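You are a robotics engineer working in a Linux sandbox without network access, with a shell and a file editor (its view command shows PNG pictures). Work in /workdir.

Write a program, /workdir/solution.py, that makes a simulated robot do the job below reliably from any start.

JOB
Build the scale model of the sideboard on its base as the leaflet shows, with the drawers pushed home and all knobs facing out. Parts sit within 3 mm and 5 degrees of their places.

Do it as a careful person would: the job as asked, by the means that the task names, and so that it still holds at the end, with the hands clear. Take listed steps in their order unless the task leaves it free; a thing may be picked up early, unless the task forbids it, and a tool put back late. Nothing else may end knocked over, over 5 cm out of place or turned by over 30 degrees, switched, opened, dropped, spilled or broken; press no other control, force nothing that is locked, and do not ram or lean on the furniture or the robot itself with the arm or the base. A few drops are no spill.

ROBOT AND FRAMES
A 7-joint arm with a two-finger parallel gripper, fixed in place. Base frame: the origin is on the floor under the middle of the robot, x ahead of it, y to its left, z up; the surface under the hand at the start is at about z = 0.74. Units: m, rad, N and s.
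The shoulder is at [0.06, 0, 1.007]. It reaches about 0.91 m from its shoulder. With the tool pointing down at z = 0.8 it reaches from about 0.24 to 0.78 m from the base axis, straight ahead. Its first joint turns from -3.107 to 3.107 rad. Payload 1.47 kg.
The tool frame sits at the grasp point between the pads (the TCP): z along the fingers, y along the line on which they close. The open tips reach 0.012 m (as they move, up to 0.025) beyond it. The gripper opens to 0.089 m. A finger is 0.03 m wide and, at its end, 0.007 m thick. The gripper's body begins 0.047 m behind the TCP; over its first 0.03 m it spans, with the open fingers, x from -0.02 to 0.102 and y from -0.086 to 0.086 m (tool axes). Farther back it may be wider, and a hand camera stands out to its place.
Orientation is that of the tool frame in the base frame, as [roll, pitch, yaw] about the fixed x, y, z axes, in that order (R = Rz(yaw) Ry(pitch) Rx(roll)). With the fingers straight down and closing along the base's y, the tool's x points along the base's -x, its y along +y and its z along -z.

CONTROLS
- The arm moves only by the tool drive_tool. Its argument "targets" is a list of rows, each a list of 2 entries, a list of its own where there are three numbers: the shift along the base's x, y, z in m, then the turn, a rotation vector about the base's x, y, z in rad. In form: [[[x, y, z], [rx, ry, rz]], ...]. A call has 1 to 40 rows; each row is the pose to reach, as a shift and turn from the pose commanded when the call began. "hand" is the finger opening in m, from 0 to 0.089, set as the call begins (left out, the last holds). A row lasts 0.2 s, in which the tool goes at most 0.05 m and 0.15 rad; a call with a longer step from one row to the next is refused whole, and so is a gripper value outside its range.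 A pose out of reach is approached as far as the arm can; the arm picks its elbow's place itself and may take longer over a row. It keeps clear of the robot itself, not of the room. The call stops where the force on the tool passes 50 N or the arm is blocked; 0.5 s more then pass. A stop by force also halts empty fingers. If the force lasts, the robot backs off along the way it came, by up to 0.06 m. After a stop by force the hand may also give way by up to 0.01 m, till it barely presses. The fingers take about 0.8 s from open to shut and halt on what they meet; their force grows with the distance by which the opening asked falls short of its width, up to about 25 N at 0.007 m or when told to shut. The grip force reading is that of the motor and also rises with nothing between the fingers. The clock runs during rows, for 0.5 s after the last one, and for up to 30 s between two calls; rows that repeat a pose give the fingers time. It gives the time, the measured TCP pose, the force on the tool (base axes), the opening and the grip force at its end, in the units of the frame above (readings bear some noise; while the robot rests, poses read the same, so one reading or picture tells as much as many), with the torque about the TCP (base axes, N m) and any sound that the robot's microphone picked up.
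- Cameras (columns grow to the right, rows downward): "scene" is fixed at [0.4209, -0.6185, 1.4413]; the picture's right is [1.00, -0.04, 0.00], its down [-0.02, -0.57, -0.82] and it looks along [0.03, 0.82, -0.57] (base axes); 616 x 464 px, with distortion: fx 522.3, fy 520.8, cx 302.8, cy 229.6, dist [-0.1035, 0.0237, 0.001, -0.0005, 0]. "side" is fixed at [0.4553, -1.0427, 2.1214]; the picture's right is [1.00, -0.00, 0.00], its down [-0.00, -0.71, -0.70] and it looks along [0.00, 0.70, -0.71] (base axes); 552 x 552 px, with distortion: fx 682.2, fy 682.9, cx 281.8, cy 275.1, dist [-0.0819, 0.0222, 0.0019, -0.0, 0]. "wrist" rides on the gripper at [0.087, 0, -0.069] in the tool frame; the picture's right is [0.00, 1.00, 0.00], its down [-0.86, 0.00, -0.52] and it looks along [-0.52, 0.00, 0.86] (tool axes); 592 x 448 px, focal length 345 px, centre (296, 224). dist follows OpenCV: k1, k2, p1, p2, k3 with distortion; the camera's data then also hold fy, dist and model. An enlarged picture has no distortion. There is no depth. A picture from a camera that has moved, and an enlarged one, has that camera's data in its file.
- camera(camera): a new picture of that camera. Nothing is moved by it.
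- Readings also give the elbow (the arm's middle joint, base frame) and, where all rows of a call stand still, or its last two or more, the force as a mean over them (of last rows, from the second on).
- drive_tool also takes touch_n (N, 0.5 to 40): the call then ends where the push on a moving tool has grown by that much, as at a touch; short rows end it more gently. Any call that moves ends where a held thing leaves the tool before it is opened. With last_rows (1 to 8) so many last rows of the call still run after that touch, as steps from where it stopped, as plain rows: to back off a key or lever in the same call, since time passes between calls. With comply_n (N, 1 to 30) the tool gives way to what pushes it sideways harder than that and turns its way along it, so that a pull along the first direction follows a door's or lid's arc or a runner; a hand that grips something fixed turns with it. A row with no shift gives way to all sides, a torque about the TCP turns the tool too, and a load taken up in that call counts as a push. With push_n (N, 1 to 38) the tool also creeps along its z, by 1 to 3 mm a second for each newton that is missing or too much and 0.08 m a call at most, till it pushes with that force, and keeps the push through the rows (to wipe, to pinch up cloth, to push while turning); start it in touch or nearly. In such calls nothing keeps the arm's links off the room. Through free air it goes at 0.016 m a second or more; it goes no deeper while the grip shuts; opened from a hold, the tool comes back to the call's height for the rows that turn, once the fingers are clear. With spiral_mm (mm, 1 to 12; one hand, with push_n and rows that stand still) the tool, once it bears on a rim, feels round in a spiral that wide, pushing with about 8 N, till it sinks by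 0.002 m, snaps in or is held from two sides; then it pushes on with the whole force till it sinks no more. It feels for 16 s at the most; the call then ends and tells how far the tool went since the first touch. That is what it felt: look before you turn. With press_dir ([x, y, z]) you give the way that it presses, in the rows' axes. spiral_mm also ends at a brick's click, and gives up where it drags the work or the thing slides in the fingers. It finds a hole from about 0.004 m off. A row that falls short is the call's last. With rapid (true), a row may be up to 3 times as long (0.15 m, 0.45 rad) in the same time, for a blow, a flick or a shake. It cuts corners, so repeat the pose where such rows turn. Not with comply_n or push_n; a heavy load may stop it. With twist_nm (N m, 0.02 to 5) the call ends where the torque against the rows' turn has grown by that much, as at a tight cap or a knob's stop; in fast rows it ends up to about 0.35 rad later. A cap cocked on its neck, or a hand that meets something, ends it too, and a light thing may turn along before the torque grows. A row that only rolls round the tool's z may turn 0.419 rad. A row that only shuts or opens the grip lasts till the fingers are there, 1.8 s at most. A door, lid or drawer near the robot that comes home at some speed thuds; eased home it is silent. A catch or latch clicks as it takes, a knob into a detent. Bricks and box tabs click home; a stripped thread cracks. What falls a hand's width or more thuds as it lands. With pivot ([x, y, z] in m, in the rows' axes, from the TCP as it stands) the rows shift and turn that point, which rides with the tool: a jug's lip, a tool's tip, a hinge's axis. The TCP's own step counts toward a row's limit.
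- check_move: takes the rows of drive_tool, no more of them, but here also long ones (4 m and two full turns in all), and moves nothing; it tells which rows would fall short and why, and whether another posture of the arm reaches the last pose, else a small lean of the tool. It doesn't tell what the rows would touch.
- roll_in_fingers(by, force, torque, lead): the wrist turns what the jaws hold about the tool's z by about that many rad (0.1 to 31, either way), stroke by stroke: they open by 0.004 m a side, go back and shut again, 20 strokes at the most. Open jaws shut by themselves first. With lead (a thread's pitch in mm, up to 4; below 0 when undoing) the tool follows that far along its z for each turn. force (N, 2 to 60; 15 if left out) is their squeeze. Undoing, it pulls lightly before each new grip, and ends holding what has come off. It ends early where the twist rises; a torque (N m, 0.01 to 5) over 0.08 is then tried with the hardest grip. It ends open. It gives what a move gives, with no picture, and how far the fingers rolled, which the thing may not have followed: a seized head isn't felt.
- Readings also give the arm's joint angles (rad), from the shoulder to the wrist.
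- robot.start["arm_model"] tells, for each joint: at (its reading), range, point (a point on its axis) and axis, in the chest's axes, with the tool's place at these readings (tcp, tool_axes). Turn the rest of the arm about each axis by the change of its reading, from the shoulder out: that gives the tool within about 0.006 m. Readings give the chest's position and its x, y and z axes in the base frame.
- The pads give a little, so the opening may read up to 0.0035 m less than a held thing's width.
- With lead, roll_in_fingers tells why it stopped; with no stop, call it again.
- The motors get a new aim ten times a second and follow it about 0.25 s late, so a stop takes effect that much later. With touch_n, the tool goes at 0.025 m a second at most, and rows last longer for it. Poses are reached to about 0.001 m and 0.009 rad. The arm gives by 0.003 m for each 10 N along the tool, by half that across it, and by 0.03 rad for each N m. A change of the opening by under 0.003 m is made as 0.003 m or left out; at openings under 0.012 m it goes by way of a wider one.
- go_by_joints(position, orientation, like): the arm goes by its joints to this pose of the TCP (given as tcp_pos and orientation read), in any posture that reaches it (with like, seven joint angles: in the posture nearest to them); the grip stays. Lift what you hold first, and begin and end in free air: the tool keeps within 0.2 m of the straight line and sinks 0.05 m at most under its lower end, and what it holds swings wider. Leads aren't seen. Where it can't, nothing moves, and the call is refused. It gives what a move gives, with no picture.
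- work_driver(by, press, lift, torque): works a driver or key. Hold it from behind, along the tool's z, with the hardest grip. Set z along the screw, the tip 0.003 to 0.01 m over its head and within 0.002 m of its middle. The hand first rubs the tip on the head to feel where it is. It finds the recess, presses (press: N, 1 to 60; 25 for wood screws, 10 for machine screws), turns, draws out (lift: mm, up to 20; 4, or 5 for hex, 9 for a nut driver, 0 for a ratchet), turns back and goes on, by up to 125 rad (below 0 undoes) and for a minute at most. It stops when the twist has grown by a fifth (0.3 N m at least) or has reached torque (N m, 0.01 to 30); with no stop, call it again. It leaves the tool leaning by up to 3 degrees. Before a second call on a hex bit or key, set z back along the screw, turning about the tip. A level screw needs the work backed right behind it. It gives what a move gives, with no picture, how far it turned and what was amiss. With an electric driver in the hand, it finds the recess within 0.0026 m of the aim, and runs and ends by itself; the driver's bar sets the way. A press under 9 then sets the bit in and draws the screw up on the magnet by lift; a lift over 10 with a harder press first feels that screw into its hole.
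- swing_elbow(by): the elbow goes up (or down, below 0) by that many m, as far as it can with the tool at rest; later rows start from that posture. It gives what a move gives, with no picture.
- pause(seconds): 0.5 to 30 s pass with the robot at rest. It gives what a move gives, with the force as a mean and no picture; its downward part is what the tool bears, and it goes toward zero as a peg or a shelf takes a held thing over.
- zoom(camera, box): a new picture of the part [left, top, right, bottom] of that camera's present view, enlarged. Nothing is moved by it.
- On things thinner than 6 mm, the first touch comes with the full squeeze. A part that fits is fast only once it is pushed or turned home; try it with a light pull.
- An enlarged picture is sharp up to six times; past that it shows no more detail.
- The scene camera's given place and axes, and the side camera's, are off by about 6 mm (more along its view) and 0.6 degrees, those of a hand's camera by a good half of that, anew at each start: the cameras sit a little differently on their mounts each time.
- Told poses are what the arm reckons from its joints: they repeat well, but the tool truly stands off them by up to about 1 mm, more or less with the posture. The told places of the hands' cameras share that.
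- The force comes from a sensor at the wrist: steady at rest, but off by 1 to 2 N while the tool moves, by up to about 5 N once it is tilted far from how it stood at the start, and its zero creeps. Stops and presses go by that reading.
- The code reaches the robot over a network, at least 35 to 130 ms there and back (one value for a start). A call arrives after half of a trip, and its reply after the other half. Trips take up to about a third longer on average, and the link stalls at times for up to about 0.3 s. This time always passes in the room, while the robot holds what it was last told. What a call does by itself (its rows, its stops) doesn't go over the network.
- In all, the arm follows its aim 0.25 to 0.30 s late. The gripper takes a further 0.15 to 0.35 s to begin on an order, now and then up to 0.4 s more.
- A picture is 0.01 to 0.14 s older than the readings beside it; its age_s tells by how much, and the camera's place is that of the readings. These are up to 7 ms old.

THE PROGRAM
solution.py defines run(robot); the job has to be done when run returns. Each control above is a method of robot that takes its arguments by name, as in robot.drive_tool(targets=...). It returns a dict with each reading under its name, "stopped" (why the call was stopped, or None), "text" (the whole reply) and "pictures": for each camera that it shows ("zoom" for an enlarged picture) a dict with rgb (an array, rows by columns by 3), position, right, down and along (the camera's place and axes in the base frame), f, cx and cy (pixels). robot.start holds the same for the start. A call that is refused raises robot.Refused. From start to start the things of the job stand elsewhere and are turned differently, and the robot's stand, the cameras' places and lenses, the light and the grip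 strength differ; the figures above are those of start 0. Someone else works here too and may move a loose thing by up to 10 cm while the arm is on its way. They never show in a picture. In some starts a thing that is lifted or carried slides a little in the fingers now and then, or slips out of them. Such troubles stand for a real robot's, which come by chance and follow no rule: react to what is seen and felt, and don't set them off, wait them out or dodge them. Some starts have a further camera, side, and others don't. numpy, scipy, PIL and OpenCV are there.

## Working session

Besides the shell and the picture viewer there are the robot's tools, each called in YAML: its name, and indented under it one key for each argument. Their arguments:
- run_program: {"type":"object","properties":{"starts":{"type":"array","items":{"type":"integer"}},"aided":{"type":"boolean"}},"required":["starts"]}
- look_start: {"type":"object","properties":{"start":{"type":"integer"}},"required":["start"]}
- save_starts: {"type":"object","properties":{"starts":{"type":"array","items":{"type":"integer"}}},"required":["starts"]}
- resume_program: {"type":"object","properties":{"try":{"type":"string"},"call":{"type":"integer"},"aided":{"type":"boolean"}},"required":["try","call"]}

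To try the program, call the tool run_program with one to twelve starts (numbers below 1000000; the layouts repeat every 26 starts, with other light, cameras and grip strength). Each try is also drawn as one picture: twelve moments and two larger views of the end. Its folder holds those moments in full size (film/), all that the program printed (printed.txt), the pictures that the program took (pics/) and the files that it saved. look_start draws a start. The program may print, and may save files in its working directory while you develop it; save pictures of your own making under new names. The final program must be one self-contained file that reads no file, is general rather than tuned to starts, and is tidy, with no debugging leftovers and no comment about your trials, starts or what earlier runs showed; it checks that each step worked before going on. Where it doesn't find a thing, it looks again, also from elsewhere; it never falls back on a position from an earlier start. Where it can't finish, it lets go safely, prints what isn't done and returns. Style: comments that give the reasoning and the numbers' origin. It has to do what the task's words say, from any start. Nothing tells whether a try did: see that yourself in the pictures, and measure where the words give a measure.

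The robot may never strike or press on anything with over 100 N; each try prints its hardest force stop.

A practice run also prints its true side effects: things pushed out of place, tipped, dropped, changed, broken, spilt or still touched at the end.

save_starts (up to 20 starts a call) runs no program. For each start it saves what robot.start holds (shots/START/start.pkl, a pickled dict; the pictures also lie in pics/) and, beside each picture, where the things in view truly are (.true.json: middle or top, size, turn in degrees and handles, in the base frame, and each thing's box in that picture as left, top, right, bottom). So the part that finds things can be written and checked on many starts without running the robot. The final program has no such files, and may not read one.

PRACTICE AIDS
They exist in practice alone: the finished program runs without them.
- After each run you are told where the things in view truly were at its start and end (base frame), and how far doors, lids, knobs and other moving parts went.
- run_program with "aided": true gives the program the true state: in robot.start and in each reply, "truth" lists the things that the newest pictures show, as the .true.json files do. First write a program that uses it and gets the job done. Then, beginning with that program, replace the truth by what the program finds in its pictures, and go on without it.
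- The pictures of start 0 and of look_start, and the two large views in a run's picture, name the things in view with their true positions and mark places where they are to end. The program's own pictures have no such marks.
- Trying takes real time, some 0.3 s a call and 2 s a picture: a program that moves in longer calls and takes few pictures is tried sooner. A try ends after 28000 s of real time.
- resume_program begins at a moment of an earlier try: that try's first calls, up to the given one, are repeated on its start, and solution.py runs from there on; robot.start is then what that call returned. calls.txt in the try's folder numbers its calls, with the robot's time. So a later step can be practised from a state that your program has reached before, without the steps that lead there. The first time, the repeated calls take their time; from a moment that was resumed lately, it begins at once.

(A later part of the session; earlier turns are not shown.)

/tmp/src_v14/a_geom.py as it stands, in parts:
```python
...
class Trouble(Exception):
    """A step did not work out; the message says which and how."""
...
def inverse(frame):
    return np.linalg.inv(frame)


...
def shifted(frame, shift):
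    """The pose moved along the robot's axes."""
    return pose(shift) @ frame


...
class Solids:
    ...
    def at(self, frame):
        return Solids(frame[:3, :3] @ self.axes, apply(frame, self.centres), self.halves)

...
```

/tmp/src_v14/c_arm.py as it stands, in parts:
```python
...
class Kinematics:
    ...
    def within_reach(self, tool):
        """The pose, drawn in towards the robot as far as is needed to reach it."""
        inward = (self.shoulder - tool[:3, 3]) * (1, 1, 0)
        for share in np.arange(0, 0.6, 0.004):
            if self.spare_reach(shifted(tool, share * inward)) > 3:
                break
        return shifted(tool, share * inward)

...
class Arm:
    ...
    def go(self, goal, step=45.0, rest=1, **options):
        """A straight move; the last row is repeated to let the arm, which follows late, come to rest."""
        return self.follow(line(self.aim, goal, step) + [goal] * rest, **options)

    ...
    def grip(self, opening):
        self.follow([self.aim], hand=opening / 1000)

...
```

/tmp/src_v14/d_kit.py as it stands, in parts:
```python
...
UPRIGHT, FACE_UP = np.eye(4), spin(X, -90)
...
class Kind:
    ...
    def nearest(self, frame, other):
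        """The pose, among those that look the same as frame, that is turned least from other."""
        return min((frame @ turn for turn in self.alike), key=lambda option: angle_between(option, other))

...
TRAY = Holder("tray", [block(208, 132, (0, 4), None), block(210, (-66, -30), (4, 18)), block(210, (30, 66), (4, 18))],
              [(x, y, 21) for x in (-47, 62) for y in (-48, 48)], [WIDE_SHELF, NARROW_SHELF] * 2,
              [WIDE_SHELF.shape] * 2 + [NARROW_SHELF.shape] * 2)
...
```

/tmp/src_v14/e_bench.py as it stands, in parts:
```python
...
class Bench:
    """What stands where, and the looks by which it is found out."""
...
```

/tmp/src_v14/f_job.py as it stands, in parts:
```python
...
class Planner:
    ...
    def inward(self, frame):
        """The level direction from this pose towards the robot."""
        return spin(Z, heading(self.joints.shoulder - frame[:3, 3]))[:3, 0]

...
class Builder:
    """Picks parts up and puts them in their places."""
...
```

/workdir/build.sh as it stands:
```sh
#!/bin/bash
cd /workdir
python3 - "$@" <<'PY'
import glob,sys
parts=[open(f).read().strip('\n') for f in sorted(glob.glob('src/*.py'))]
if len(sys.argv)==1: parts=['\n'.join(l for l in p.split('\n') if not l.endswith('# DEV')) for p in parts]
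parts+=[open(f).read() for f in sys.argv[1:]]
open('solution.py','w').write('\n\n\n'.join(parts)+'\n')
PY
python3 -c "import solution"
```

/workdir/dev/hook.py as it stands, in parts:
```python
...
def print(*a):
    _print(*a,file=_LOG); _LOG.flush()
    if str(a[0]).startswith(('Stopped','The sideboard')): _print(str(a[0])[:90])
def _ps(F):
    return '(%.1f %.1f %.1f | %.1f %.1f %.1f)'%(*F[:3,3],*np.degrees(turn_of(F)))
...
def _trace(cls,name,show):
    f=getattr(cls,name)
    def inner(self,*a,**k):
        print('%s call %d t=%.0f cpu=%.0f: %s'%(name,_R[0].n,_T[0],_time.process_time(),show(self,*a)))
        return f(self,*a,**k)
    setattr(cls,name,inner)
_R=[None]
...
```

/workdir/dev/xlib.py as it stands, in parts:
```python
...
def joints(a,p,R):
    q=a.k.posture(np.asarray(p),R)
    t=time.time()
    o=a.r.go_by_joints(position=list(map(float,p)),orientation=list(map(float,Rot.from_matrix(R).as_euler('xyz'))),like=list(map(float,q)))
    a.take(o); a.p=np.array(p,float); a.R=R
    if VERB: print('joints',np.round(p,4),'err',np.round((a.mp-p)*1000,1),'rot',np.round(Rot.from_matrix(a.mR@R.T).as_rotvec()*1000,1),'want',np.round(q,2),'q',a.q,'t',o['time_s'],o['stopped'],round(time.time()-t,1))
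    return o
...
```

```bash
cd /workdir; sed -n 1,150p src/b_vision.py; awk '/^fill/{n++} n==18' runs/062_start2045/log.txt | grep "look_in_hand locate" | tail -8 | cut -c1-140; dev/py -m dev.rec 062_start2045 r489 r631
```

```text
# ---------------------------------------------------------------------------- pictures

def edge_field(image):
    """Edge direction (as a doubled angle) times a strength that saturates at 1.

    Gradients count relative to the brightness, so that shade and exposure matter little. Steps
    under about 3 % a pixel, such as wood grain and noise, stay weak.
    """
    image = cv2.GaussianBlur(image, (0, 0), 0.7)
    scale = 8 * (image.mean(2, keepdims=True) + 40)
    gx, gy = cv2.Sobel(image, cv2.CV_32F, 1, 0) / scale, cv2.Sobel(image, cv2.CV_32F, 0, 1) / scale
    xx, yy, xy = (gx * gx).mean(2), (gy * gy).mean(2), (gx * gy).mean(2)
    field = np.dstack([xx - yy, 2 * xy]) / (xx + yy + 0.03 ** 2)[..., None]
    return cv2.GaussianBlur(field.astype(np.float32), (0, 0), 0.6)


def doubled(normals):
    return np.stack([normals[..., 0] ** 2 - normals[..., 1] ** 2, 2 * normals[..., 0] * normals[..., 1]], axis=-1)


def told_camera(picture):
    frame = np.eye(4)
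    frame[:3, :3] = Rotation.from_matrix(np.c_[picture["right"], picture["down"], picture["along"]]).as_matrix()
    frame[:3, 3] = 1000 * np.asarray(picture["position"])
    return frame


class Lens:
    """How the camera really sits, as a correction to its told pose; shared by all views."""

    def __init__(self):
        self.offset = np.eye(4)


class View:
    """One picture; robot holds the parts of the robot that may be in its way."""

    def __init__(self, picture, lens, robot=Solids()):
        self.image = picture["rgb"].astype(np.float32)
        self.size = np.array(self.image.shape[1::-1])
        self.focal, self.centre = picture["f"], np.array([picture["cx"], picture["cy"]])
        self.told, self.lens, self.robot = told_camera(picture), lens, robot

    @property
    def camera(self):
        return self.told @ self.lens.offset

    def pixels(self, seen):
        """Array coordinates of points that are given in the camera's frame."""
        return seen[..., :2] / np.maximum(seen[..., 2:], 1.0) * self.focal + self.centre - 0.5

    def shows(self, points, blockers):
        seen = apply(inverse(self.camera), points)
        pixels = self.pixels(seen)
        shown = (seen[:, 2] > 10) & (pixels > 3).all(1) & (pixels < self.size - 4).all(1)
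        shown[shown] = ~(blockers + self.robot).hide(points[shown], self.camera[:3, 3])
        return shown

    def colours(self, points):
        where = self.pixels(apply(inverse(self.camera), points)).astype(np.float32)
        return cv2.remap(self.image, where[None], None, cv2.INTER_LINEAR)[0]

    def edges(self, shape, frame, blockers):
        """The shape's edge points that show: their places on it, normals in the picture, weights."""
        to_camera = inverse(self.camera) @ frame
        towards = inverse(to_camera)[:3, 3] - shape.points
        towards /= np.linalg.norm(towards, axis=1, keepdims=True)
        facing = np.einsum("nkj,nj->nk", shape.normals, towards)
        use = (facing.max(1) > 0.03) & (np.abs((towards * shape.tangents).sum(1)) < 0.985)
        outside = shape.points + 0.25 * shape.normals.sum(1)
        use[use] = self.shows(apply(frame, outside[use]), blockers + shape.solids.at(frame))
        normals, facing = shape.normals[use], facing[use]
        # A chamfer has two edges. The one that shows best is the outline, or else the one
        # beside the face that looks up less, since the light comes from above.
        lit = normals @ frame[2, :3]
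        outline = facing.min(1) < 0
        darker = np.where(np.abs(lit[:, 0] - lit[:, 1]) > 0.3, lit.argmin(1), facing.argmin(1))
        on_face = np.where(outline, np.where(facing.sum(1) > 0, facing.argmin(1), facing.argmax(1)), darker)
        points = shape.points[use] - shape.chamfers[use, None] * normals[np.arange(len(normals)), 1 - on_face]
        along = self.pixels(apply(to_camera, points + shape.tangents[use])) - self.pixels(apply(to_camera, points))
        along /= np.linalg.norm(along, axis=1, keepdims=True) + 1e-9
        return points, along[:, ::-1] * (1, -1), shape.weights[use]

    def crossings(self, seen, normals, reach):
        """The four strongest picture edges within reach (mm) of each point, along its normal."""
        pixels = self.pixels(seen)
        span = max(reach * self.focal / np.median(seen[:, 2]), 3.0)
        step = max(span / 12, 0.5)
        offsets = step * np.arange(-round(span / step) - 2, round(span / step) + 3)
        image = cv2.GaussianBlur(self.image, (0, 0), max(0.6, 0.7 * step))
        across = pixels[:, None] + offsets[:, None] * normals[:, None]
        sideways = max(1.5, step) * (normals[:, ::-1] * (1, -1))[:, None]
        profile = sum(cv2.remap(image, (across + k * sideways).astype(np.float32), None, cv2.INTER_LINEAR,
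                                borderMode=cv2.BORDER_REPLICATE) for k in (-1, 0, 1)) / 3
        slope = np.sqrt(((profile[:, 2:] - profile[:, :-2]) ** 2).mean(2)) * max(1.0, 1 / step)
        before, here, after = slope[:, :-2], slope[:, 1:-1], slope[:, 2:]
        strength = np.where((here > before) & (here >= after), here / (profile[:, 2:-2].mean(2) + 40), 0)
        vertex = offsets[2:-2] + step * 0.5 * (before - after) / np.minimum(before - 2 * here + after, -1e-6)
        best = np.argsort(-strength, axis=1)[:, :4]
        strength = np.take_along_axis(strength, best, 1)
        strength = np.where(strength > 0.03, strength ** 2 / (strength ** 2 + 0.08 ** 2), 0)
        return (pixels * normals).sum(1, keepdims=True) + np.take_along_axis(vertex, best, 1), strength

    def plan(self, ground, size, height):
        """The picture laid out on a level plane; ground maps the plan's pixels to the robot's x, y."""
        columns, rows = np.meshgrid(np.arange(size[0]), np.arange(size[1]))
        points = np.dstack([np.dstack([columns, rows, np.ones_like(rows)]) @ ground.T, np.full(rows.shape, height)])
        where = self.pixels(apply(inverse(self.camera), points)).astype(np.float32)
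        free = np.ones(self.image.shape[:2], np.uint8)
        for corners in self.robot.grown(3.0).corners():
            seen = apply(inverse(self.camera), corners)
            if seen[:, 2].min() > 10:
                cv2.fillConvexPoly(free, cv2.convexHull(self.pixels(seen).astype(np.int32)), 0)
        valid = cv2.erode(cv2.remap(free, where, None, cv2.INTER_NEAREST), np.ones((5, 5)))
        return cv2.remap(self.image, where, None, cv2.INTER_LINEAR), valid


class Camera:
    """One of the cameras. The fixed ones distort, except in enlarged pictures, so they always enlarge."""

    def __init__(self, robot, name):
        self.robot, self.name, self.lens = robot, name, Lens()
        self.whole = View(robot.start["pictures"][name], self.lens)

    def picture(self, frame, points, margin):
        """A picture from the told pose, enlarged as far as it holds the points with a margin (mm)."""
        whole = self.whole
        low, high = np.zeros(2), whole.size
        seen = apply(inverse(frame @ self.lens.offset), np.reshape(points, (-1, 3)))
        seen = seen[seen[:, 2] > 20]
        if len(seen):
            pixels, rim = whole.pixels(seen), margin * whole.focal / seen[:, 2:]
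            low, high = np.clip([(pixels - rim).min(0), (pixels + rim).max(0)], 0, whole.size)
        zoom = np.clip((whole.size / np.maximum(high - low, 1)).min(), 1.0, 6.0)
        if zoom < 1.1 and self.name == "wrist":
            return self.robot.camera(camera=self.name)["pictures"][self.name]
        half = whole.size / max(zoom, 1.1) / 2
        middle = np.clip((low + high) / 2, half, whole.size - half)
        box = np.r_[middle - half, middle + half].round().astype(int).tolist()
        return self.robot.zoom(camera=self.name, box=box)["pictures"]["zoom"]


# ---------------------------------------------------------------------------- fitting shapes

class Fit:
    """A fitted pose; score is the share of the shown edges that the pictures bear out."""

    def __init__(self, frame, score=0.0, shown=0.0):
        self.frame, self.score, self.shown = frame, score, shown

    #601 look_in_hand locate DOOR pics [334, 335, 336] score 0.79 shown 418 d=(0.1 0.1 -0.1 | 0.1 -0.1 -0.0)
    #606 look_in_hand locate DOOR pics [337, 338, 339] score 0.79 shown 419 d=(0.1 -0.1 -0.2 | -0.1 0.4 0.0)
    #611 look_in_hand locate DOOR pics [340, 341, 342] score 0.79 shown 418 d=(-0.0 0.1 -0.1 | -0.1 0.4 0.0)
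    #616 look_in_hand locate DOOR pics [343, 344, 345] score 0.79 shown 418 d=(-0.1 0.1 -0.0 | 0.0 0.6 0.0)
    #621 look_in_hand locate DOOR pics [346, 347, 348] score 0.78 shown 417 d=(-0.1 -0.1 0.0 | -0.1 0.1 -0.0)
    #626 look_in_hand locate DOOR pics [349, 350, 351] score 0.80 shown 416 d=(0.1 0.1 -0.1 | -0.0 0.3 0.0)
    #631 look_in_hand locate DOOR pics [352, 353, 354] score 0.79 shown 417 d=(0.1 0.1 -0.4 | 0.1 0.4 -0.0)
    #636 look_in_hand locate DOOR pics [355, 356, 357] score 0.80 shown 418 d=(0.1 0.0 -0.2 | -0.0 0.5 -0.0)
```

View /workdir/v/a.png

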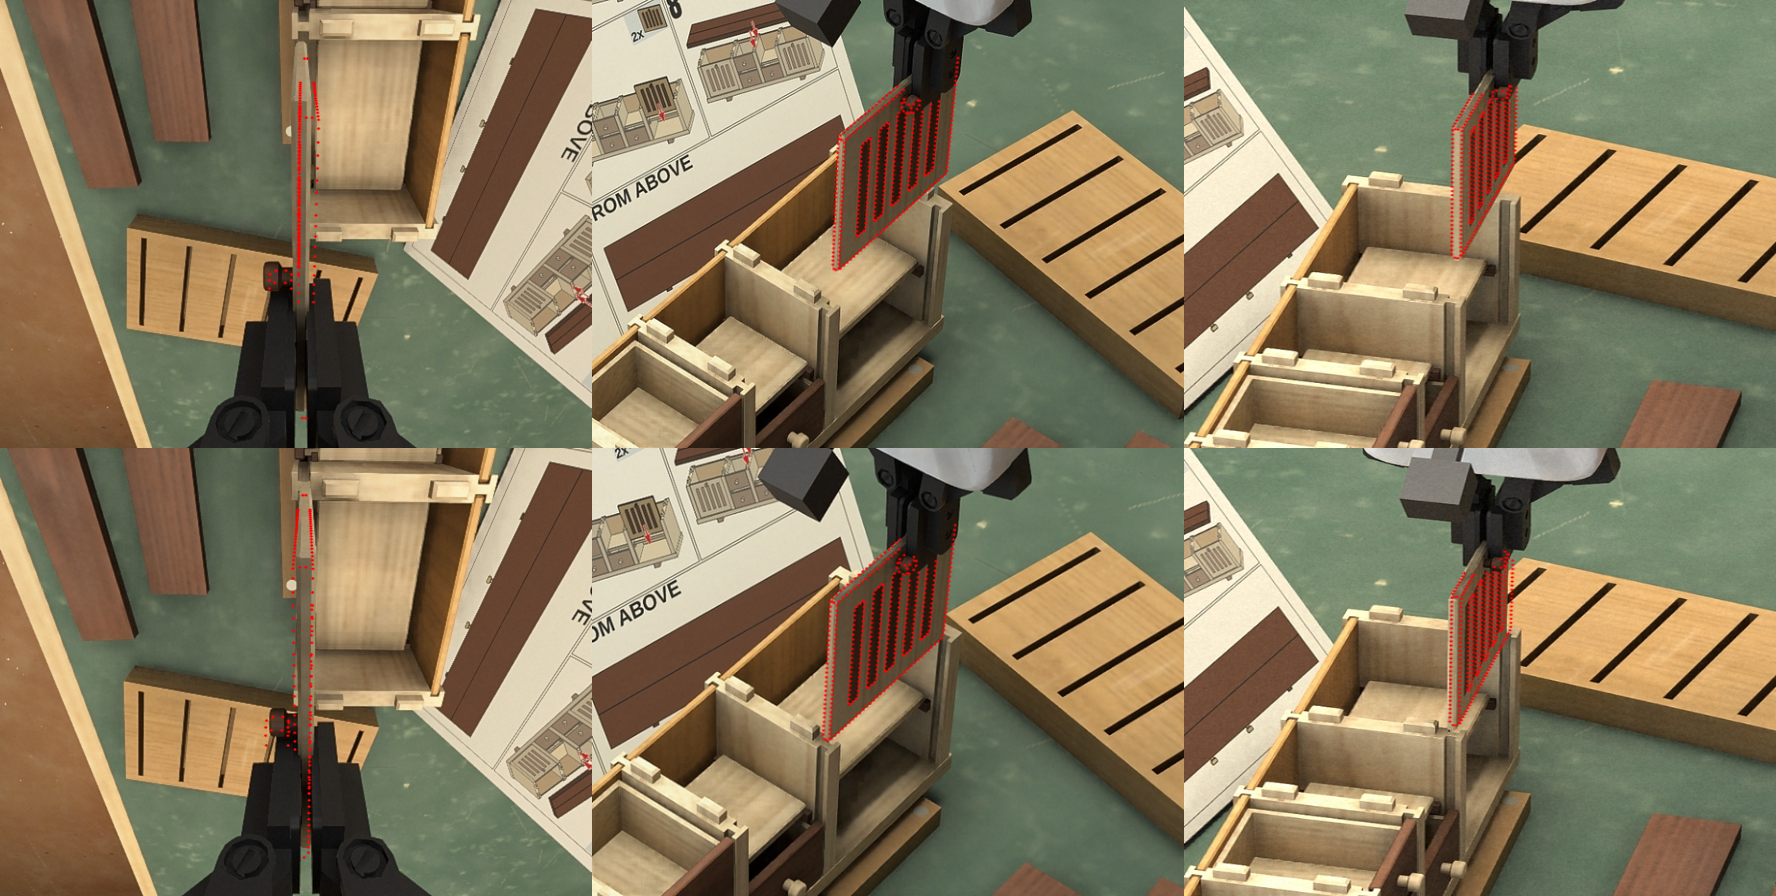

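```bash
cd /workdir; cat dev/drop.py dev/cfg.py | cut -c1-220
```

```text
# ---- dev: opens the fingers at a random row of a carry, to exercise the recovery
_RNG=[None]; _DROPPED=set(); _put=Builder.put; _fill3=Builder.fill
def _put2(self,place,goal):
    arm,part=self.arm,self.part
    if _RNG[0] is None: _RNG[0]=np.random.default_rng(int(abs(self.bench.base.frame[0,3]))+_SEED)
    rng=_RNG[0]
    if id(part) not in _DROPPED and _sys._getframe(1).f_code.co_name=='carry_out':
        _DROPPED.add(id(part))
        if rng.uniform()<_ODDS.get(part.kind.name.split()[-1],0):
            tool=shifted(goal@inverse(self.held),place.lift-(place.stroke+25)*place.way)
            path=arm.free_route(tool,hand(arm.opening)+part.shape.solids.at(self.held),self.bench.obstacles(part))
            k=int(rng.integers(0,min(len(path)-2,_ROWS)))
            if k: arm.follow(path[:k])
            print('DROP',part.kind.name,k,len(path))
            arm.follow(path[k:k+2],hand=min(89,arm.opening+14)/1000)
            raise Trouble('dropped')
    _put(self,place,goal)
Builder.put=_put2
def _fill4(self,place):
    _fill3(self,place)
    if place.kind.name.split()[-1]==_LAST and not any(p.kind.name.split()[-1]==_LAST and not p.seated for p in self.bench.parts): raise _R[0].Refused('enough')
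Builder.fill=_fill4
_NSTEPS=1
```

```bash
cd /workdir; cat > dev/exp6.py <<'E'
# ---- dev: lets the far shelves fall beside their rail, and stops after the shelves
_RNG=[None]; _DROPPED=set(); _put=Builder.put; _fill3=Builder.fill
def _put2(self,place,goal):
    arm,part,bench=self.arm,self.part,self.bench
    if _RNG[0] is None: _RNG[0]=np.random.default_rng(int(abs(1000*bench.base.frame[0,3])))
    rng=_RNG[0]; tray=next(h for h in bench.holders if h.kind is TRAY)
    if id(part) not in _DROPPED and _sys._getframe(1).f_code.co_name=='carry_out' and 'shelf' in part.kind.name:
        _DROPPED.add(id(part))
        out=-self.planner.inward(tray.frame); y=tray.frame[:3,1]*np.sign(tray.frame[:3,1]@out)
        if (part.frame-tray.frame)[:3,3]@y>0:
            dy=rng.choice([-1,-1,1])*rng.uniform(18,40); dx=rng.normal(0,6)
            arm.go(arm.joints.within_reach(shifted(arm.aim,dy*y+dx*tray.frame[:3,0]-8*Z)))
            print('DROP',part.kind.name,round(dx),round(dy),_ps(inverse(tray.frame)@arm.at@self.held))
            arm.grip(min(89,arm.opening+14))
            raise Trouble('dropped')
    _put(self,place,goal)
Builder.put=_put2
def _fill4(self,place):
    _fill3(self,place)
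    if not any('shelf' in p.kind.name and not p.seated for p in self.bench.parts): raise _R[0].Refused('enough')
Builder.fill=_fill4
_trace(Builder,'pull',lambda s,t,g,sh:'PULL %s'%sh.round())
_fa=Bench.find_again
def _fa2(self,part,spot):
    _fa(self,part,spot); tray=next(h for h in self.holders if h.kind is TRAY); print('FOUND',part.kind.name,_ps(part.kind.nearest(inverse(tray.frame)@part.frame,UPRIGHT)))
Bench.find_again=_fa2
E
./build.sh dev/hook.py dev/exp6.py
```

```text
(no output)
```

run_program:
  starts: [1005,1011,1015,1007,1010,1012,998,1009]

```text
start 1005: the program ran to its end; ended at 795 s after 448 calls; force stops 0; side effects: none; picture: runs/063_start1005/film.png
truly, at the start (base frame, m): model end middle [0.028, 0.549, 0.8], turned -56.0 degrees; model divider middle [0.003, 0.587, 0.8], turned -56.0 degrees; model divider middle [0.054, 0.511, 0.8], turned -56.0 degrees; model divider middle [0.106, 0.434, 0.8], turned -56.0 degrees; model end middle [0.08, 0.472, 0.8], turned 124.0 degrees; wide model shelf middle [0.201, 0.667, 0.761], turned -26.0 degrees; wide model backboard middle [0.619, 0.095, 0.793], turned -58.0 degrees; narrow model shelf middle [0.298, 0.618, 0.761], turned -26.0 degrees; narrow model backboard middle [0.555, 0.054, 0.793], turned -58.0 degrees; narrow model shelf middle [0.341, 0.704, 0.761], turned -26.0 degrees; narrow model backboard middle [0.587, 0.074, 0.793], turned -58.0 degrees; wide model shelf middle [0.243, 0.753, 0.761], turned -26.0 degrees; wide model backboard middle [0.651, 0.115, 0.793], turned -58.0 degrees; model drawer middle [0.694, -0.09, 0.76], turned -66.0 degrees; model drawer middle [0.747, 0.162, 0.76], turned 36.0 degrees; model drawer middle [0.839, 0.059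, 0.76], turned 55.0 degrees
truly, at the end (base frame, m): model end middle [0.292, 0.465, 0.817], turned -45.0 degrees; model divider middle [0.363, 0.394, 0.817], turned -45.0 degrees; model divider middle [0.414, 0.343, 0.817], turned -45.0 degrees; model divider middle [0.464, 0.292, 0.817], turned -45.0 degrees; model end middle [0.535, 0.221, 0.817], turned 135.0 degrees; wide model shelf middle [0.327, 0.43, 0.817], turned -45.0 degrees; wide model backboard middle [0.619, 0.095, 0.793], turned -58.0 degrees; narrow model shelf middle [0.388, 0.368, 0.817], turned -45.0 degrees; narrow model backboard middle [0.555, 0.054, 0.793], turned -58.0 degrees; narrow model shelf middle [0.439, 0.318, 0.817], turned -45.0 degrees; narrow model backboard middle [0.587, 0.074, 0.793], turned -58.0 degrees; wide model shelf middle [0.501, 0.256, 0.817], turned 135.0 degrees; wide model backboard middle [0.651, 0.115, 0.793], turned -58.0 degrees; model drawer middle [0.694, -0.09, 0.76], turned -66.0 degrees; model drawer middle [0.747, 0.162, 0.76], turned 36.0 degrees; model drawer middle [0.839, 0.059, 0.76], turned 55.0 degrees
Stopped: enough. Not in place: wide backboard, wide backboard, narrow backboard, narrow ba
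end t=795 cpu=131

start 1011: the program ran to its end; ended at 1044 s after 527 calls; force stops 0; side effects: none; picture: runs/063_start1011/film.png
truly, at the start (base frame, m): model end middle [0.066, 0.609, 0.8], turned -39.0 degrees; model divider middle [0.031, 0.638, 0.8], turned -39.0 degrees; model divider middle [0.102, 0.58, 0.8], turned -39.0 degrees; model divider middle [0.174, 0.523, 0.8], turned -39.0 degrees; model end middle [0.139, 0.551, 0.8], turned 141.0 degrees; wide model shelf middle [0.182, 0.726, 0.761], turned -51.0 degrees; wide model backboard middle [0.649, 0.261, 0.793], turned -45.0 degrees; narrow model shelf middle [0.251, 0.641, 0.761], turned -51.0 degrees; narrow model backboard middle [0.596, 0.207, 0.793], turned -45.0 degrees; narrow model shelf middle [0.325, 0.701, 0.761], turned -51.0 degrees; narrow model backboard middle [0.622, 0.234, 0.793], turned -45.0 degrees; wide model shelf middle [0.257, 0.786, 0.761], turned -51.0 degrees; wide model backboard middle [0.676, 0.288, 0.793], turned -45.0 degrees; model drawer middle [0.694, 0.079, 0.76], turned -49.0 degrees; model drawer middle [0.744, 0.172, 0.76], turned 47.0 degrees; model drawer middle [0.777, 0.317, 0.76], turned 72.0 degrees
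truly, at the end (base frame, m): model end middle [0.327, 0.571, 0.817], turned -45.0 degrees; model divider middle [0.5, 0.399, 0.817], turned -45.0 degrees; model divider middle [0.449, 0.449, 0.817], turned -45.0 degrees; model divider middle [0.398, 0.5, 0.817], turned -45.0 degrees; model end middle [0.571, 0.328, 0.817], turned 135.0 degrees; wide model shelf middle [0.362, 0.536, 0.817], turned 135.0 degrees; wide model backboard middle [0.649, 0.261, 0.793], turned -45.0 degrees; narrow model shelf middle [0.423, 0.475, 0.817], turned -45.0 degrees; narrow model backboard middle [0.596, 0.207, 0.793], turned -45.0 degrees; narrow model shelf middle [0.475, 0.424, 0.817], turned 135.0 degrees; narrow model backboard middle [0.622, 0.234, 0.793], turned -45.0 degrees; wide model shelf middle [0.234, 0.767, 0.757], turned -53.0 degrees; wide model backboard middle [0.676, 0.288, 0.793], turned -45.0 degrees; model drawer middle [0.694, 0.079, 0.76], turned -49.0 degrees; model drawer middle [0.744, 0.172, 0.76], turned 47.0 degrees; model drawer middle [0.777, 0.317, 0.76], turned 72.0 degrees
Stopped: step 4 of the leaflet cannot be finished. Not in place: wide shelf, wide backboar
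end t=1044 cpu=290

start 1015: the program ran to its end; ended at 1079 s after 554 calls; force stops 0; side effects: none; picture: runs/063_start1015/film.png
truly, at the start (base frame, m): model end middle [0.015, 0.581, 0.8], turned -41.0 degrees; model divider middle [-0.02, 0.611, 0.8], turned -41.0 degrees; model divider middle [0.05, 0.55, 0.8], turned -41.0 degrees; model divider middle [0.119, 0.49, 0.8], turned -41.0 degrees; model end middle [0.085, 0.52, 0.8], turned 139.0 degrees; wide model shelf middle [0.156, 0.706, 0.761], turned -39.0 degrees; wide model backboard middle [0.637, 0.251, 0.793], turned -37.0 degrees; narrow model shelf middle [0.241, 0.638, 0.761], turned -39.0 degrees; narrow model backboard middle [0.591, 0.19, 0.793], turned -37.0 degrees; narrow model shelf middle [0.301, 0.713, 0.761], turned -39.0 degrees; narrow model backboard middle [0.614, 0.22, 0.793], turned -37.0 degrees; wide model shelf middle [0.216, 0.781, 0.761], turned -39.0 degrees; wide model backboard middle [0.659, 0.281, 0.793], turned -37.0 degrees; model drawer middle [0.684, 0.084, 0.76], turned 51.0 degrees; model drawer middle [0.74, 0.34, 0.76], turned -37.0 degrees; model drawer middle [0.844, 0.137, 0.76], turned -44.0 degrees
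truly, at the end (base frame, m): model end middle [0.292, 0.536, 0.817], turned -45.0 degrees; model divider middle [0.465, 0.363, 0.817], turned 135.0 degrees; model divider middle [0.414, 0.414, 0.817], turned -45.0 degrees; model divider middle [0.363, 0.465, 0.817], turned -45.0 degrees; model end middle [0.535, 0.292, 0.817], turned 135.0 degrees; wide model shelf middle [0.327, 0.501, 0.817], turned -45.0 degrees; wide model backboard middle [0.637, 0.251, 0.793], turned -37.0 degrees; narrow model shelf middle [0.388, 0.44, 0.817], turned -45.0 degrees; narrow model backboard middle [0.591, 0.19, 0.793], turned -37.0 degrees; narrow model shelf middle [0.439, 0.388, 0.817], turned 135.0 degrees; narrow model backboard middle [0.614, 0.22, 0.793], turned -37.0 degrees; wide model shelf middle [0.501, 0.327, 0.817], turned 135.0 degrees; wide model backboard middle [0.659, 0.281, 0.793], turned -37.0 degrees; model drawer middle [0.684, 0.084, 0.76], turned 51.0 degrees; model drawer middle [0.74, 0.34, 0.76], turned -37.0 degrees; model drawer middle [0.844, 0.137, 0.76], turned -44.0 degrees
Stopped: enough. Not in place: wide backboard, wide backboard, narrow backboard, narrow ba
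end t=1079 cpu=294

start 1007: the program ran to its end; ended at 911 s after 500 calls; force stops 0; side effects: none; picture: runs/063_start1007/film.png
truly, at the start (base frame, m): model end middle [0.015, 0.631, 0.8], turned -51.0 degrees; model divider middle [-0.014, 0.666, 0.8], turned -51.0 degrees; model divider middle [0.044, 0.595, 0.8], turned -51.0 degrees; model divider middle [0.102, 0.524, 0.8], turned -51.0 degrees; model end middle [0.074, 0.559, 0.8], turned 129.0 degrees; wide model shelf middle [0.155, 0.762, 0.761], turned -72.0 degrees; wide model backboard middle [0.613, 0.217, 0.793], turned -44.0 degrees; narrow model shelf middle [0.189, 0.658, 0.761], turned -72.0 degrees; narrow model backboard middle [0.56, 0.162, 0.793], turned -44.0 degrees; narrow model shelf middle [0.28, 0.687, 0.761], turned -72.0 degrees; narrow model backboard middle [0.586, 0.189, 0.793], turned -44.0 degrees; wide model shelf middle [0.247, 0.791, 0.761], turned -72.0 degrees; wide model backboard middle [0.639, 0.244, 0.793], turned -44.0 degrees; model drawer middle [0.615, -0.031, 0.76], turned 59.0 degrees; model drawer middle [0.675, 0.366, 0.76], turned -27.0 degrees; model drawer middle [0.671, 0.078, 0.76], turned -157.0 degrees
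truly, at the end (base frame, m): model end middle [0.292, 0.535, 0.817], turned -45.0 degrees; model divider middle [0.363, 0.464, 0.817], turned -45.0 degrees; model divider middle [0.414, 0.414, 0.817], turned -45.0 degrees; model divider middle [0.464, 0.363, 0.817], turned -45.0 degrees; model end middle [0.535, 0.292, 0.817], turned 135.0 degrees; wide model shelf middle [0.327, 0.501, 0.817], turned -45.0 degrees; wide model backboard middle [0.613, 0.217, 0.793], turned -44.0 degrees; narrow model shelf middle [0.388, 0.439, 0.817], turned -45.0 degrees; narrow model backboard middle [0.56, 0.162, 0.793], turned -44.0 degrees; narrow model shelf middle [0.439, 0.388, 0.817], turned 135.0 degrees; narrow model backboard middle [0.586, 0.189, 0.793], turned -44.0 degrees; wide model shelf middle [0.501, 0.327, 0.817], turned -45.0 degrees; wide model backboard middle [0.639, 0.244, 0.793], turned -44.0 degrees; model drawer middle [0.615, -0.031, 0.76], turned 59.0 degrees; model drawer middle [0.675, 0.366, 0.76], turned -27.0 degrees; model drawer middle [0.671, 0.078, 0.76], turned -157.0 degrees
Stopped: enough. Not in place: wide backboard, wide backboard, narrow backboard, narrow ba
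end t=911 cpu=226

start 1010: the program ran to its end; ended at 661 s after 395 calls; force stops 0; side effects: none; picture: runs/063_start1010/film.png
truly, at the start (base frame, m): model end middle [0.045, 0.591, 0.8], turned -35.0 degrees; model divider middle [0.008, 0.616, 0.8], turned -35.0 degrees; model divider middle [0.084, 0.564, 0.8], turned -35.0 degrees; model divider middle [0.159, 0.512, 0.8], turned -35.0 degrees; model end middle [0.122, 0.538, 0.8], turned 145.0 degrees; wide model shelf middle [0.18, 0.693, 0.761], turned -45.0 degrees; wide model backboard middle [0.615, 0.145, 0.793], turned -28.0 degrees; narrow model shelf middle [0.256, 0.615, 0.761], turned -45.0 degrees; narrow model backboard middle [0.579, 0.078, 0.793], turned -28.0 degrees; narrow model shelf middle [0.325, 0.683, 0.761], turned -45.0 degrees; narrow model backboard middle [0.597, 0.111, 0.793], turned -28.0 degrees; wide model shelf middle [0.248, 0.76, 0.761], turned -45.0 degrees; wide model backboard middle [0.633, 0.178, 0.793], turned -28.0 degrees; model drawer middle [0.685, -0.138, 0.76], turned 52.0 degrees; model drawer middle [0.718, -0.021, 0.76], turned -48.0 degrees; model drawer middle [0.851, 0.127, 0.76], turned -126.0 degrees
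truly, at the end (base frame, m): model end middle [0.328, 0.5, 0.817], turned -45.0 degrees; model divider middle [0.5, 0.327, 0.817], turned -45.0 degrees; model divider middle [0.449, 0.378, 0.817], turned -45.0 degrees; model divider middle [0.398, 0.429, 0.817], turned -45.0 degrees; model end middle [0.571, 0.257, 0.817], turned 135.0 degrees; wide model shelf middle [0.362, 0.465, 0.817], turned -45.0 degrees; wide model backboard middle [0.615, 0.145, 0.793], turned -28.0 degrees; narrow model shelf middle [0.424, 0.404, 0.817], turned -45.0 degrees; narrow model backboard middle [0.579, 0.078, 0.793], turned -28.0 degrees; narrow model shelf middle [0.475, 0.353, 0.817], turned 135.0 degrees; narrow model backboard middle [0.597, 0.111, 0.793], turned -28.0 degrees; wide model shelf middle [0.536, 0.292, 0.817], turned 135.0 degrees; wide model backboard middle [0.633, 0.178, 0.793], turned -28.0 degrees; model drawer middle [0.685, -0.138, 0.76], turned 52.0 degrees; model drawer middle [0.718, -0.021, 0.76], turned -48.0 degrees; model drawer middle [0.851, 0.127, 0.76], turned -126.0 degrees
Stopped: enough. Not in place: wide backboard, wide backboard, narrow backboard, narrow ba
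end t=661 cpu=119

start 1012: the program ran to its end; ended at 1007 s after 519 calls; force stops 0; side effects: none; picture: runs/063_start1012/film.png
truly, at the start (base frame, m): model end middle [0.408, 0.542, 0.8], turned -95.0 degrees; model divider middle [0.412, 0.587, 0.8], turned -95.0 degrees; model divider middle [0.404, 0.496, 0.8], turned -95.0 degrees; model divider middle [0.395, 0.404, 0.8], turned -95.0 degrees; model end middle [0.4, 0.449, 0.8], turned 85.0 degrees; wide model shelf middle [0.568, 0.566, 0.761], turned -90.0 degrees; wide model backboard middle [0.654, -0.141, 0.793], turned -88.0 degrees; narrow model shelf middle [0.567, 0.457, 0.761], turned -90.0 degrees; narrow model backboard middle [0.578, -0.144, 0.793], turned -88.0 degrees; narrow model shelf middle [0.663, 0.456, 0.761], turned -90.0 degrees; narrow model backboard middle [0.616, -0.142, 0.793], turned -88.0 degrees; wide model shelf middle [0.664, 0.565, 0.761], turned -90.0 degrees; wide model backboard middle [0.692, -0.139, 0.793], turned -88.0 degrees; model drawer middle [0.358, -0.255, 0.76], turned -64.0 degrees; model drawer middle [0.48, -0.294, 0.76], turned 99.0 degrees; model drawer middle [0.628, -0.321, 0.76], turned 57.0 degrees
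truly, at the end (base frame, m): model end middle [0.535, 0.322, 0.817], turned -90.0 degrees; model divider middle [0.535, 0.223, 0.817], turned -90.0 degrees; model divider middle [0.535, 0.151, 0.817], turned -90.0 degrees; model divider middle [0.535, 0.078, 0.817], turned -90.0 degrees; model end middle [0.535, -0.022, 0.817], turned 90.0 degrees; wide model shelf middle [0.536, 0.273, 0.817], turned 90.0 degrees; wide model backboard middle [0.654, -0.141, 0.793], turned -88.0 degrees; narrow model shelf middle [0.536, 0.187, 0.817], turned -90.0 degrees; narrow model backboard middle [0.578, -0.144, 0.793], turned -88.0 degrees; narrow model shelf middle [0.535, 0.115, 0.817], turned 90.0 degrees; narrow model backboard middle [0.616, -0.142, 0.793], turned -88.0 degrees; wide model shelf middle [0.635, 0.568, 0.757], turned -90.0 degrees; wide model backboard middle [0.692, -0.139, 0.793], turned -88.0 degrees; model drawer middle [0.358, -0.255, 0.76], turned -64.0 degrees; model drawer middle [0.48, -0.294, 0.76], turned 99.0 degrees; model drawer middle [0.628, -0.321, 0.76], turned 57.0 degrees
Stopped: step 4 of the leaflet cannot be finished. Not in place: wide shelf, wide backboar
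end t=1007 cpu=280

start 998: the program ran to its end; ended at 1122 s after 543 calls; force stops 0; side effects: none; picture: runs/063_start998/film.png
truly, at the start (base frame, m): model end middle [0.043, 0.585, 0.8], turned -61.0 degrees; model divider middle [0.021, 0.625, 0.8], turned -61.0 degrees; model divider middle [0.065, 0.545, 0.8], turned -61.0 degrees; model divider middle [0.11, 0.464, 0.8], turned -61.0 degrees; model end middle [0.088, 0.504, 0.8], turned 119.0 degrees; wide model shelf middle [0.118, 0.705, 0.761], turned -41.0 degrees; wide model backboard middle [0.613, 0.155, 0.793], turned -56.0 degrees; narrow model shelf middle [0.2, 0.633, 0.761], turned -41.0 degrees; narrow model backboard middle [0.55, 0.112, 0.793], turned -56.0 degrees; narrow model shelf middle [0.263, 0.705, 0.761], turned -41.0 degrees; narrow model backboard middle [0.582, 0.133, 0.793], turned -56.0 degrees; wide model shelf middle [0.181, 0.777, 0.761], turned -41.0 degrees; wide model backboard middle [0.644, 0.176, 0.793], turned -56.0 degrees; model drawer middle [0.698, -0.002, 0.76], turned 132.0 degrees; model drawer middle [0.79, 0.084, 0.76], turned 44.0 degrees; model drawer middle [0.801, 0.342, 0.76], turned -92.0 degrees
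truly, at the end (base frame, m): model end middle [0.292, 0.536, 0.817], turned -45.0 degrees; model divider middle [0.363, 0.465, 0.817], turned -45.0 degrees; model divider middle [0.414, 0.414, 0.817], turned -45.0 degrees; model divider middle [0.465, 0.363, 0.817], turned -45.0 degrees; model end middle [0.536, 0.292, 0.817], turned 135.0 degrees; wide model shelf middle [0.327, 0.501, 0.817], turned -45.0 degrees; wide model backboard middle [0.613, 0.155, 0.793], turned -56.0 degrees; narrow model shelf middle [0.388, 0.44, 0.817], turned -45.0 degrees; narrow model backboard middle [0.55, 0.112, 0.793], turned -56.0 degrees; narrow model shelf middle [0.44, 0.389, 0.817], turned -45.0 degrees; narrow model backboard middle [0.582, 0.133, 0.793], turned -56.0 degrees; wide model shelf middle [0.22, 0.792, 0.753], turned -41.0 degrees; wide model backboard middle [0.644, 0.176, 0.793], turned -56.0 degrees; model drawer middle [0.698, -0.002, 0.76], turned 132.0 degrees; model drawer middle [0.79, 0.084, 0.76], turned 44.0 degrees; model drawer middle [0.801, 0.342, 0.76], turned -92.0 degrees
Stopped: step 4 of the leaflet cannot be finished. Not in place: wide shelf, wide backboar
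end t=1122 cpu=341

start 1009: the program ran to its end; ended at 666 s after 399 calls; force stops 0; side effects: none; picture: runs/063_start1009/film.png
truly, at the start (base frame, m): model end middle [0.153, 0.49, 0.8], turned -43.0 degrees; model divider middle [0.12, 0.521, 0.8], turned -43.0 degrees; model divider middle [0.187, 0.458, 0.8], turned -43.0 degrees; model divider middle [0.254, 0.395, 0.8], turned -43.0 degrees; model end middle [0.221, 0.426, 0.8], turned 137.0 degrees; wide model shelf middle [0.313, 0.58, 0.761], turned -20.0 degrees; wide model backboard middle [0.712, 0.036, 0.793], turned -50.0 degrees; narrow model shelf middle [0.416, 0.543, 0.761], turned -20.0 degrees; narrow model backboard middle [0.654, -0.013, 0.793], turned -50.0 degrees; narrow model shelf middle [0.448, 0.633, 0.761], turned -20.0 degrees; narrow model backboard middle [0.683, 0.012, 0.793], turned -50.0 degrees; wide model shelf middle [0.345, 0.67, 0.761], turned -20.0 degrees; wide model backboard middle [0.741, 0.061, 0.793], turned -50.0 degrees; model drawer middle [0.89, -0.083, 0.76], turned -172.0 degrees; model drawer middle [0.889, 0.111, 0.76], turned -177.0 degrees; model drawer middle [0.758, -0.167, 0.76], turned 81.0 degrees
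truly, at the end (base frame, m): model end middle [0.433, 0.394, 0.817], turned -45.0 degrees; model divider middle [0.606, 0.221, 0.817], turned -45.0 degrees; model divider middle [0.555, 0.272, 0.817], turned -45.0 degrees; model divider middle [0.504, 0.323, 0.817], turned -45.0 degrees; model end middle [0.677, 0.151, 0.817], turned 135.0 degrees; wide model shelf middle [0.469, 0.359, 0.817], turned -45.0 degrees; wide model backboard middle [0.712, 0.036, 0.793], turned -50.0 degrees; narrow model shelf middle [0.53, 0.298, 0.817], turned -45.0 degrees; narrow model backboard middle [0.654, -0.013, 0.793], turned -50.0 degrees; narrow model shelf middle [0.581, 0.247, 0.817], turned -45.0 degrees; narrow model backboard middle [0.683, 0.012, 0.793], turned -50.0 degrees; wide model shelf middle [0.643, 0.185, 0.817], turned -45.0 degrees; wide model backboard middle [0.741, 0.061, 0.793], turned -50.0 degrees; model drawer middle [0.89, -0.083, 0.76], turned -172.0 degrees; model drawer middle [0.889, 0.111, 0.76], turned -177.0 degrees; model drawer middle [0.758, -0.167, 0.76], turned 81.0 degrees
Stopped: enough. Not in place: wide backboard, wide backboard, narrow backboard, narrow ba
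end t=666 cpu=124
```

```bash
cd /workdir; for d in runs/063_*; do echo == $d; grep -E "^(Trying|Leav|drag|pull|DROP|FOUND)|^pick.*(wide|narrow) shelf at" $d/log.txt | grep -v "cost 0.[049]0" | grep -v "dropped" | sed -E 's/ call [0-9]+ t=[0-9]+ cpu=[0-9]+//; s/ shelf//; s/can be taken.*//; s/ at \(.*\) tilt/ tilt/; s/  +/ /g' | cut -c1-110 | uniq | head -22; done
```

```text
== runs/063_start1005
pull: PULL [-11. -36. 0.]
pick: wide tilt 0 cost 1.40 w 56 d 12 tool [ 76. 735. 776. 77. 7. -6.]
DROP wide -3 -33 (-49.7 14.8 33.5 | 0.3 0.2 -0.0)
FOUND wide (-51.2 14.0 16.3 | 15.6 0.3 -0.8)
drag: wide by [20. 28. 5.] turn 16 tool [ 77. 723. 790. -104. -4. -15.]
pick: wide tilt 180 cost 1.00 w 56 d 12 tool [ 76. 731. 774. 79. -1. -4.]
pick: narrow tilt 2 cost 1.00 w 56 d 12 tool [ 68. 718. 774. -94. -2. -4.]
DROP narrow 6 21 (67.8 65.3 32.6 | -0.1 -1.7 0.1)
FOUND narrow (63.8 80.8 14.9 | -25.0 0.2 1.3)
pick: narrow tilt 155 cost 4.25 w 61 d 5 tool [ 68. 759. 778. -3. -1. -20.]
pick: narrow tilt 180 cost 1.00 w 56 d 5 tool [-17. 652. 763. -28. -0. 0.]
== runs/063_start1007
Trying again: the part slipped out of the fingers.
FOUND end (16.3 -232.8 66.2 | 1.2 -27.3 19.7)
pick: wide tilt 0 cost 1.50 w 56 d 10 tool [ 77. 813. 781. 31. 15. -26.]
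DROP wide 3 -36 (-43.7 11.6 32.1 | 0.2 0.2 0.2)
FOUND wide (-45.9 14.1 16.7 | 16.2 0.2 -0.7)
Trying again: no wide 
FOUND wide (-46.1 14.3 16.3 | 16.8 0.0 -0.9)
Trying again: no wide 
FOUND wide (-46.1 14.2 16.4 | 16.7 0.1 -0.9)
Leaving this place for now: no wide 
DROP narrow -10 -34 (51.7 13.5 32.5 | 0.3 -0.1 0.1)
FOUND narrow (50.4 14.1 16.4 | 16.1 0.3 -1.2)
pick: narrow tilt 161 cost 2.40 w 61 d 5 tool [ 76. 710. 777. 121. -23. -14.]
drag: wide by [32. 11. 5.] turn 17 tool [ 77. 797. 790. -60. 22. -39.]
pick: wide tilt 180 cost 1.50 w 56 d 10 tool [ 77. 810. 781. 31. 15. -26.]
== runs/063_start1009
pick: wide tilt 0 cost 1.00 w 56 d 12 tool [ 67. 727. 774. -87. -0. -4.]
DROP wide 5 -21 (-43.6 27.0 32.5 | 0.2 -0.4 -0.2)
FOUND wide (-41.5 23.6 18.5 | 21.8 0.0 -0.0)
drag: wide by [ 3. 25. 2.] turn 22 tool [ 67. 724. 796. 94. 1. -15.]
pick: wide tilt 180 cost 1.00 w 56 d 12 tool [ 67. 726. 774. 96. 0. -4.]
pick: narrow tilt 1 cost 1.75 w 56 d 12 tool [ 59. 741. 773. -78. 1. -7.]
DROP narrow 0 -21 (61.2 27.9 32.1 | -0.2 -0.6 -0.1)
FOUND narrow (62.6 26.0 19.4 | 23.3 -0.1 0.3)
pick: narrow tilt 23 cost 2.00 w 61 d 5 tool [ 58. 714. 778. 13. 5. -23.]
== runs/063_start1010
pick: wide tilt 0 cost 2.65 w 56 d 12 tool [ 76. 780. 777. 58. 11. -15.]
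DROP wide 3 25 (-33.3 54.2 32.7 | 0.1 -0.1 0.3)
FOUND wide (-33.5 53.0 21.4 | -0.2 -0.4 -1.8)
pick: wide tilt 180 cost 2.65 w 56 d 12 tool [ 75. 778. 777. 57. 11. -15.]
DROP narrow -3 -31 (59.2 17.6 32.7 | 0.2 0.1 0.0)
FOUND narrow (58.6 18.8 17.1 | 18.6 0.2 0.0)
pick: narrow tilt 162 cost 2.40 w 61 d 5 tool [ 70. 702. 778. -26. -11. -24.]
== runs/063_start1011
pick: wide tilt 0 cost 3.25 w 56 d 12 tool [ 76. 808. 778. 52. 33. -31.]
DROP wide 1 -28 (-46.4 19.8 32.4 | 0.4 0.1 0.2)
FOUND wide (-46.8 18.1 17.2 | 16.8 0.2 -1.8)
Trying again: no wide 
FOUND wide (-46.8 18.1 17.3 | 16.9 0.3 -1.7)
Trying again: no wide 
FOUND wide (-46.8 18.1 17.3 | 16.9 0.3 -1.7)
Leaving this place for now: no wide 
DROP narrow 1 -39 (62.9 9.8 34.9 | 0.0 -1.2 0.2)
FOUND narrow (64.0 10.8 16.1 | 14.2 -0.1 0.4)
pick: narrow tilt 165 cost 2.00 w 61 d 5 tool [ 71. 714. 775. -31. -8. -13.]
Trying again: no wide 
FOUND wide (-46.8 18.0 17.3 | 17.0 0.2 -1.7)
Trying again: no wide 
FOUND wide (-46.8 18.0 17.3 | 16.9 0.2 -1.7)
Leaving this place for now: no wide 
Trying again: no wide 
FOUND wide (-46.8 18.0 17.2 | 16.9 0.2 -1.7)
Trying again: no wide 
FOUND wide (-46.8 18.0 17.3 | 16.9 0.3 -1.7)
Leaving this place for now: no wide 
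== runs/063_start1012
pick: wide tilt 0 cost 3.25 w 56 d 12 tool [ 43. 824. 778. 45. 29. -34.]
DROP wide -4 -25 (-50.3 22.6 33.0 | 0.6 -0.1 -0.1)
FOUND wide (-49.7 19.0 17.7 | 17.9 0.3 -0.0)
Trying again: no wide 
FOUND wide (-49.6 19.3 17.4 | 16.9 0.2 -0.1)
Trying again: no wide 
FOUND wide (-49.7 19.1 17.6 | 16.8 0.1 -0.1)
Leaving this place for now: no wide 
DROP narrow -8 -37 (52.7 11.3 31.4 | -0.1 -0.9 0.3)
FOUND narrow (55.8 14.0 16.5 | 15.5 0.2 -0.3)
pick: narrow tilt 164 cost 2.40 w 61 d 5 tool [ 39. 731. 777. -40. -15. -18.]
Trying again: no wide 
FOUND wide (-49.8 19.1 17.5 | 16.8 0.3 -0.1)
Trying again: no wide 
FOUND wide (-49.9 19.0 17.6 | 16.9 0.0 -0.1)
Leaving this place for now: no wide 
Trying again: no wide 
FOUND wide (-49.8 19.0 17.6 | 16.9 0.1 -0.1)
Trying again: no wide 
FOUND wide (-49.8 19.0 17.6 | 17.0 0.1 -0.1)
Leaving this place for now: no wide 
== runs/063_start1015
pick: wide tilt 1 cost 3.25 w 56 d 12 tool [ 79. 794. 778. 61. 38. -25.]
DROP wide 3 -23 (-44.0 23.9 33.1 | 0.4 0.4 0.1)
FOUND wide (-43.5 20.5 17.5 | 19.5 0.2 -0.0)
Trying again: no wide 
FOUND wide (-43.5 20.5 17.5 | 19.4 0.2 0.1)
Trying again: no wide 
FOUND wide (-43.4 20.5 17.5 | 19.4 0.2 0.0)
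Leaving this place for now: no wide 
pick: narrow tilt 1 cost 2.15 w 56 d 12 tool [ 71. 753. 775. -111. 4. -10.]
DROP narrow -2 -23 (59.0 25.3 32.9 | 0.5 -0.7 -0.5)
FOUND narrow (60.0 23.6 18.5 | 20.6 0.2 -0.6)
pick: narrow tilt 159 cost 1.40 w 56 d 5 tool [ 72. 723. 779. 67. -15. -16.]
Trying again: no wide 
FOUND wide (-43.6 20.5 17.4 | 19.3 0.2 0.1)
drag: wide by [-124. 98. -15.] turn 19 tool [ 79. 765. 787. -73. 13. -43.]
Trying again: the wide is not where it was.
FOUND wide (-121.6 21.4 16.3 | 0.3 -17.2 1.2)
drag: wide by [-70. 55. -13.] turn 17 tool [ 84. 804. 785. -76. 11. -44.]
drag: wide by [-32. -32. -0.] turn 1 tool [ 90. 833. 768. 51. -28. -35.]
drag: wide by [ 0. -64. -0.] turn 0 tool [ 91. 820. 774. -39. -29. -35.]
Trying again: the wide is not where it was.
FOUND wide (-188.7 -30.7 3.2 | 0.2 0.1 -2.7)
== runs/063_start998
pick: wide tilt 1 cost 2.65 w 56 d 12 tool [ 81. 784. 777. 57. 12. -16.]
DROP wide -8 38 (-34.3 52.9 33.7 | 0.0 0.5 -0.3)
FOUND wide (-35.2 52.6 20.9 | 0.1 0.2 -0.9)
pick: wide tilt 180 cost 2.65 w 56 d 12 tool [ 80. 781. 777. 57. 11. -16.]
Trying again: the part slipped out of the fingers.
FOUND wide (-28.1 84.3 13.7 | -23.0 0.1 -0.1)
Trying again: no wide 
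FOUND wide (-28.2 84.4 13.7 | -23.0 0.2 -0.0)
Trying again: no wide 
FOUND wide (-28.3 84.4 13.7 | -22.9 0.2 -0.0)
Leaving this place for now: no wide 
DROP narrow 8 -33 (70.0 15.5 33.1 | 0.1 0.3 -0.1)
FOUND narrow (70.1 24.1 18.9 | 22.1 0.2 0.1)
pick: narrow tilt 22 cost 2.40 w 61 d 5 tool [ 74. 702. 779. -26. -13. -27.]
Trying again: no wide 
FOUND wide (-28.3 84.5 13.9 | -22.9 0.1 0.0)
Trying again: no wide 
FOUND wide (-28.3 84.5 13.8 | -22.9 0.1 -0.0)
Leaving this place for now: no wide 
Trying again: no wide 
FOUND wide (-28.3 84.5 13.7 | -22.9 0.1 0.0)
Trying again: no wide 
```

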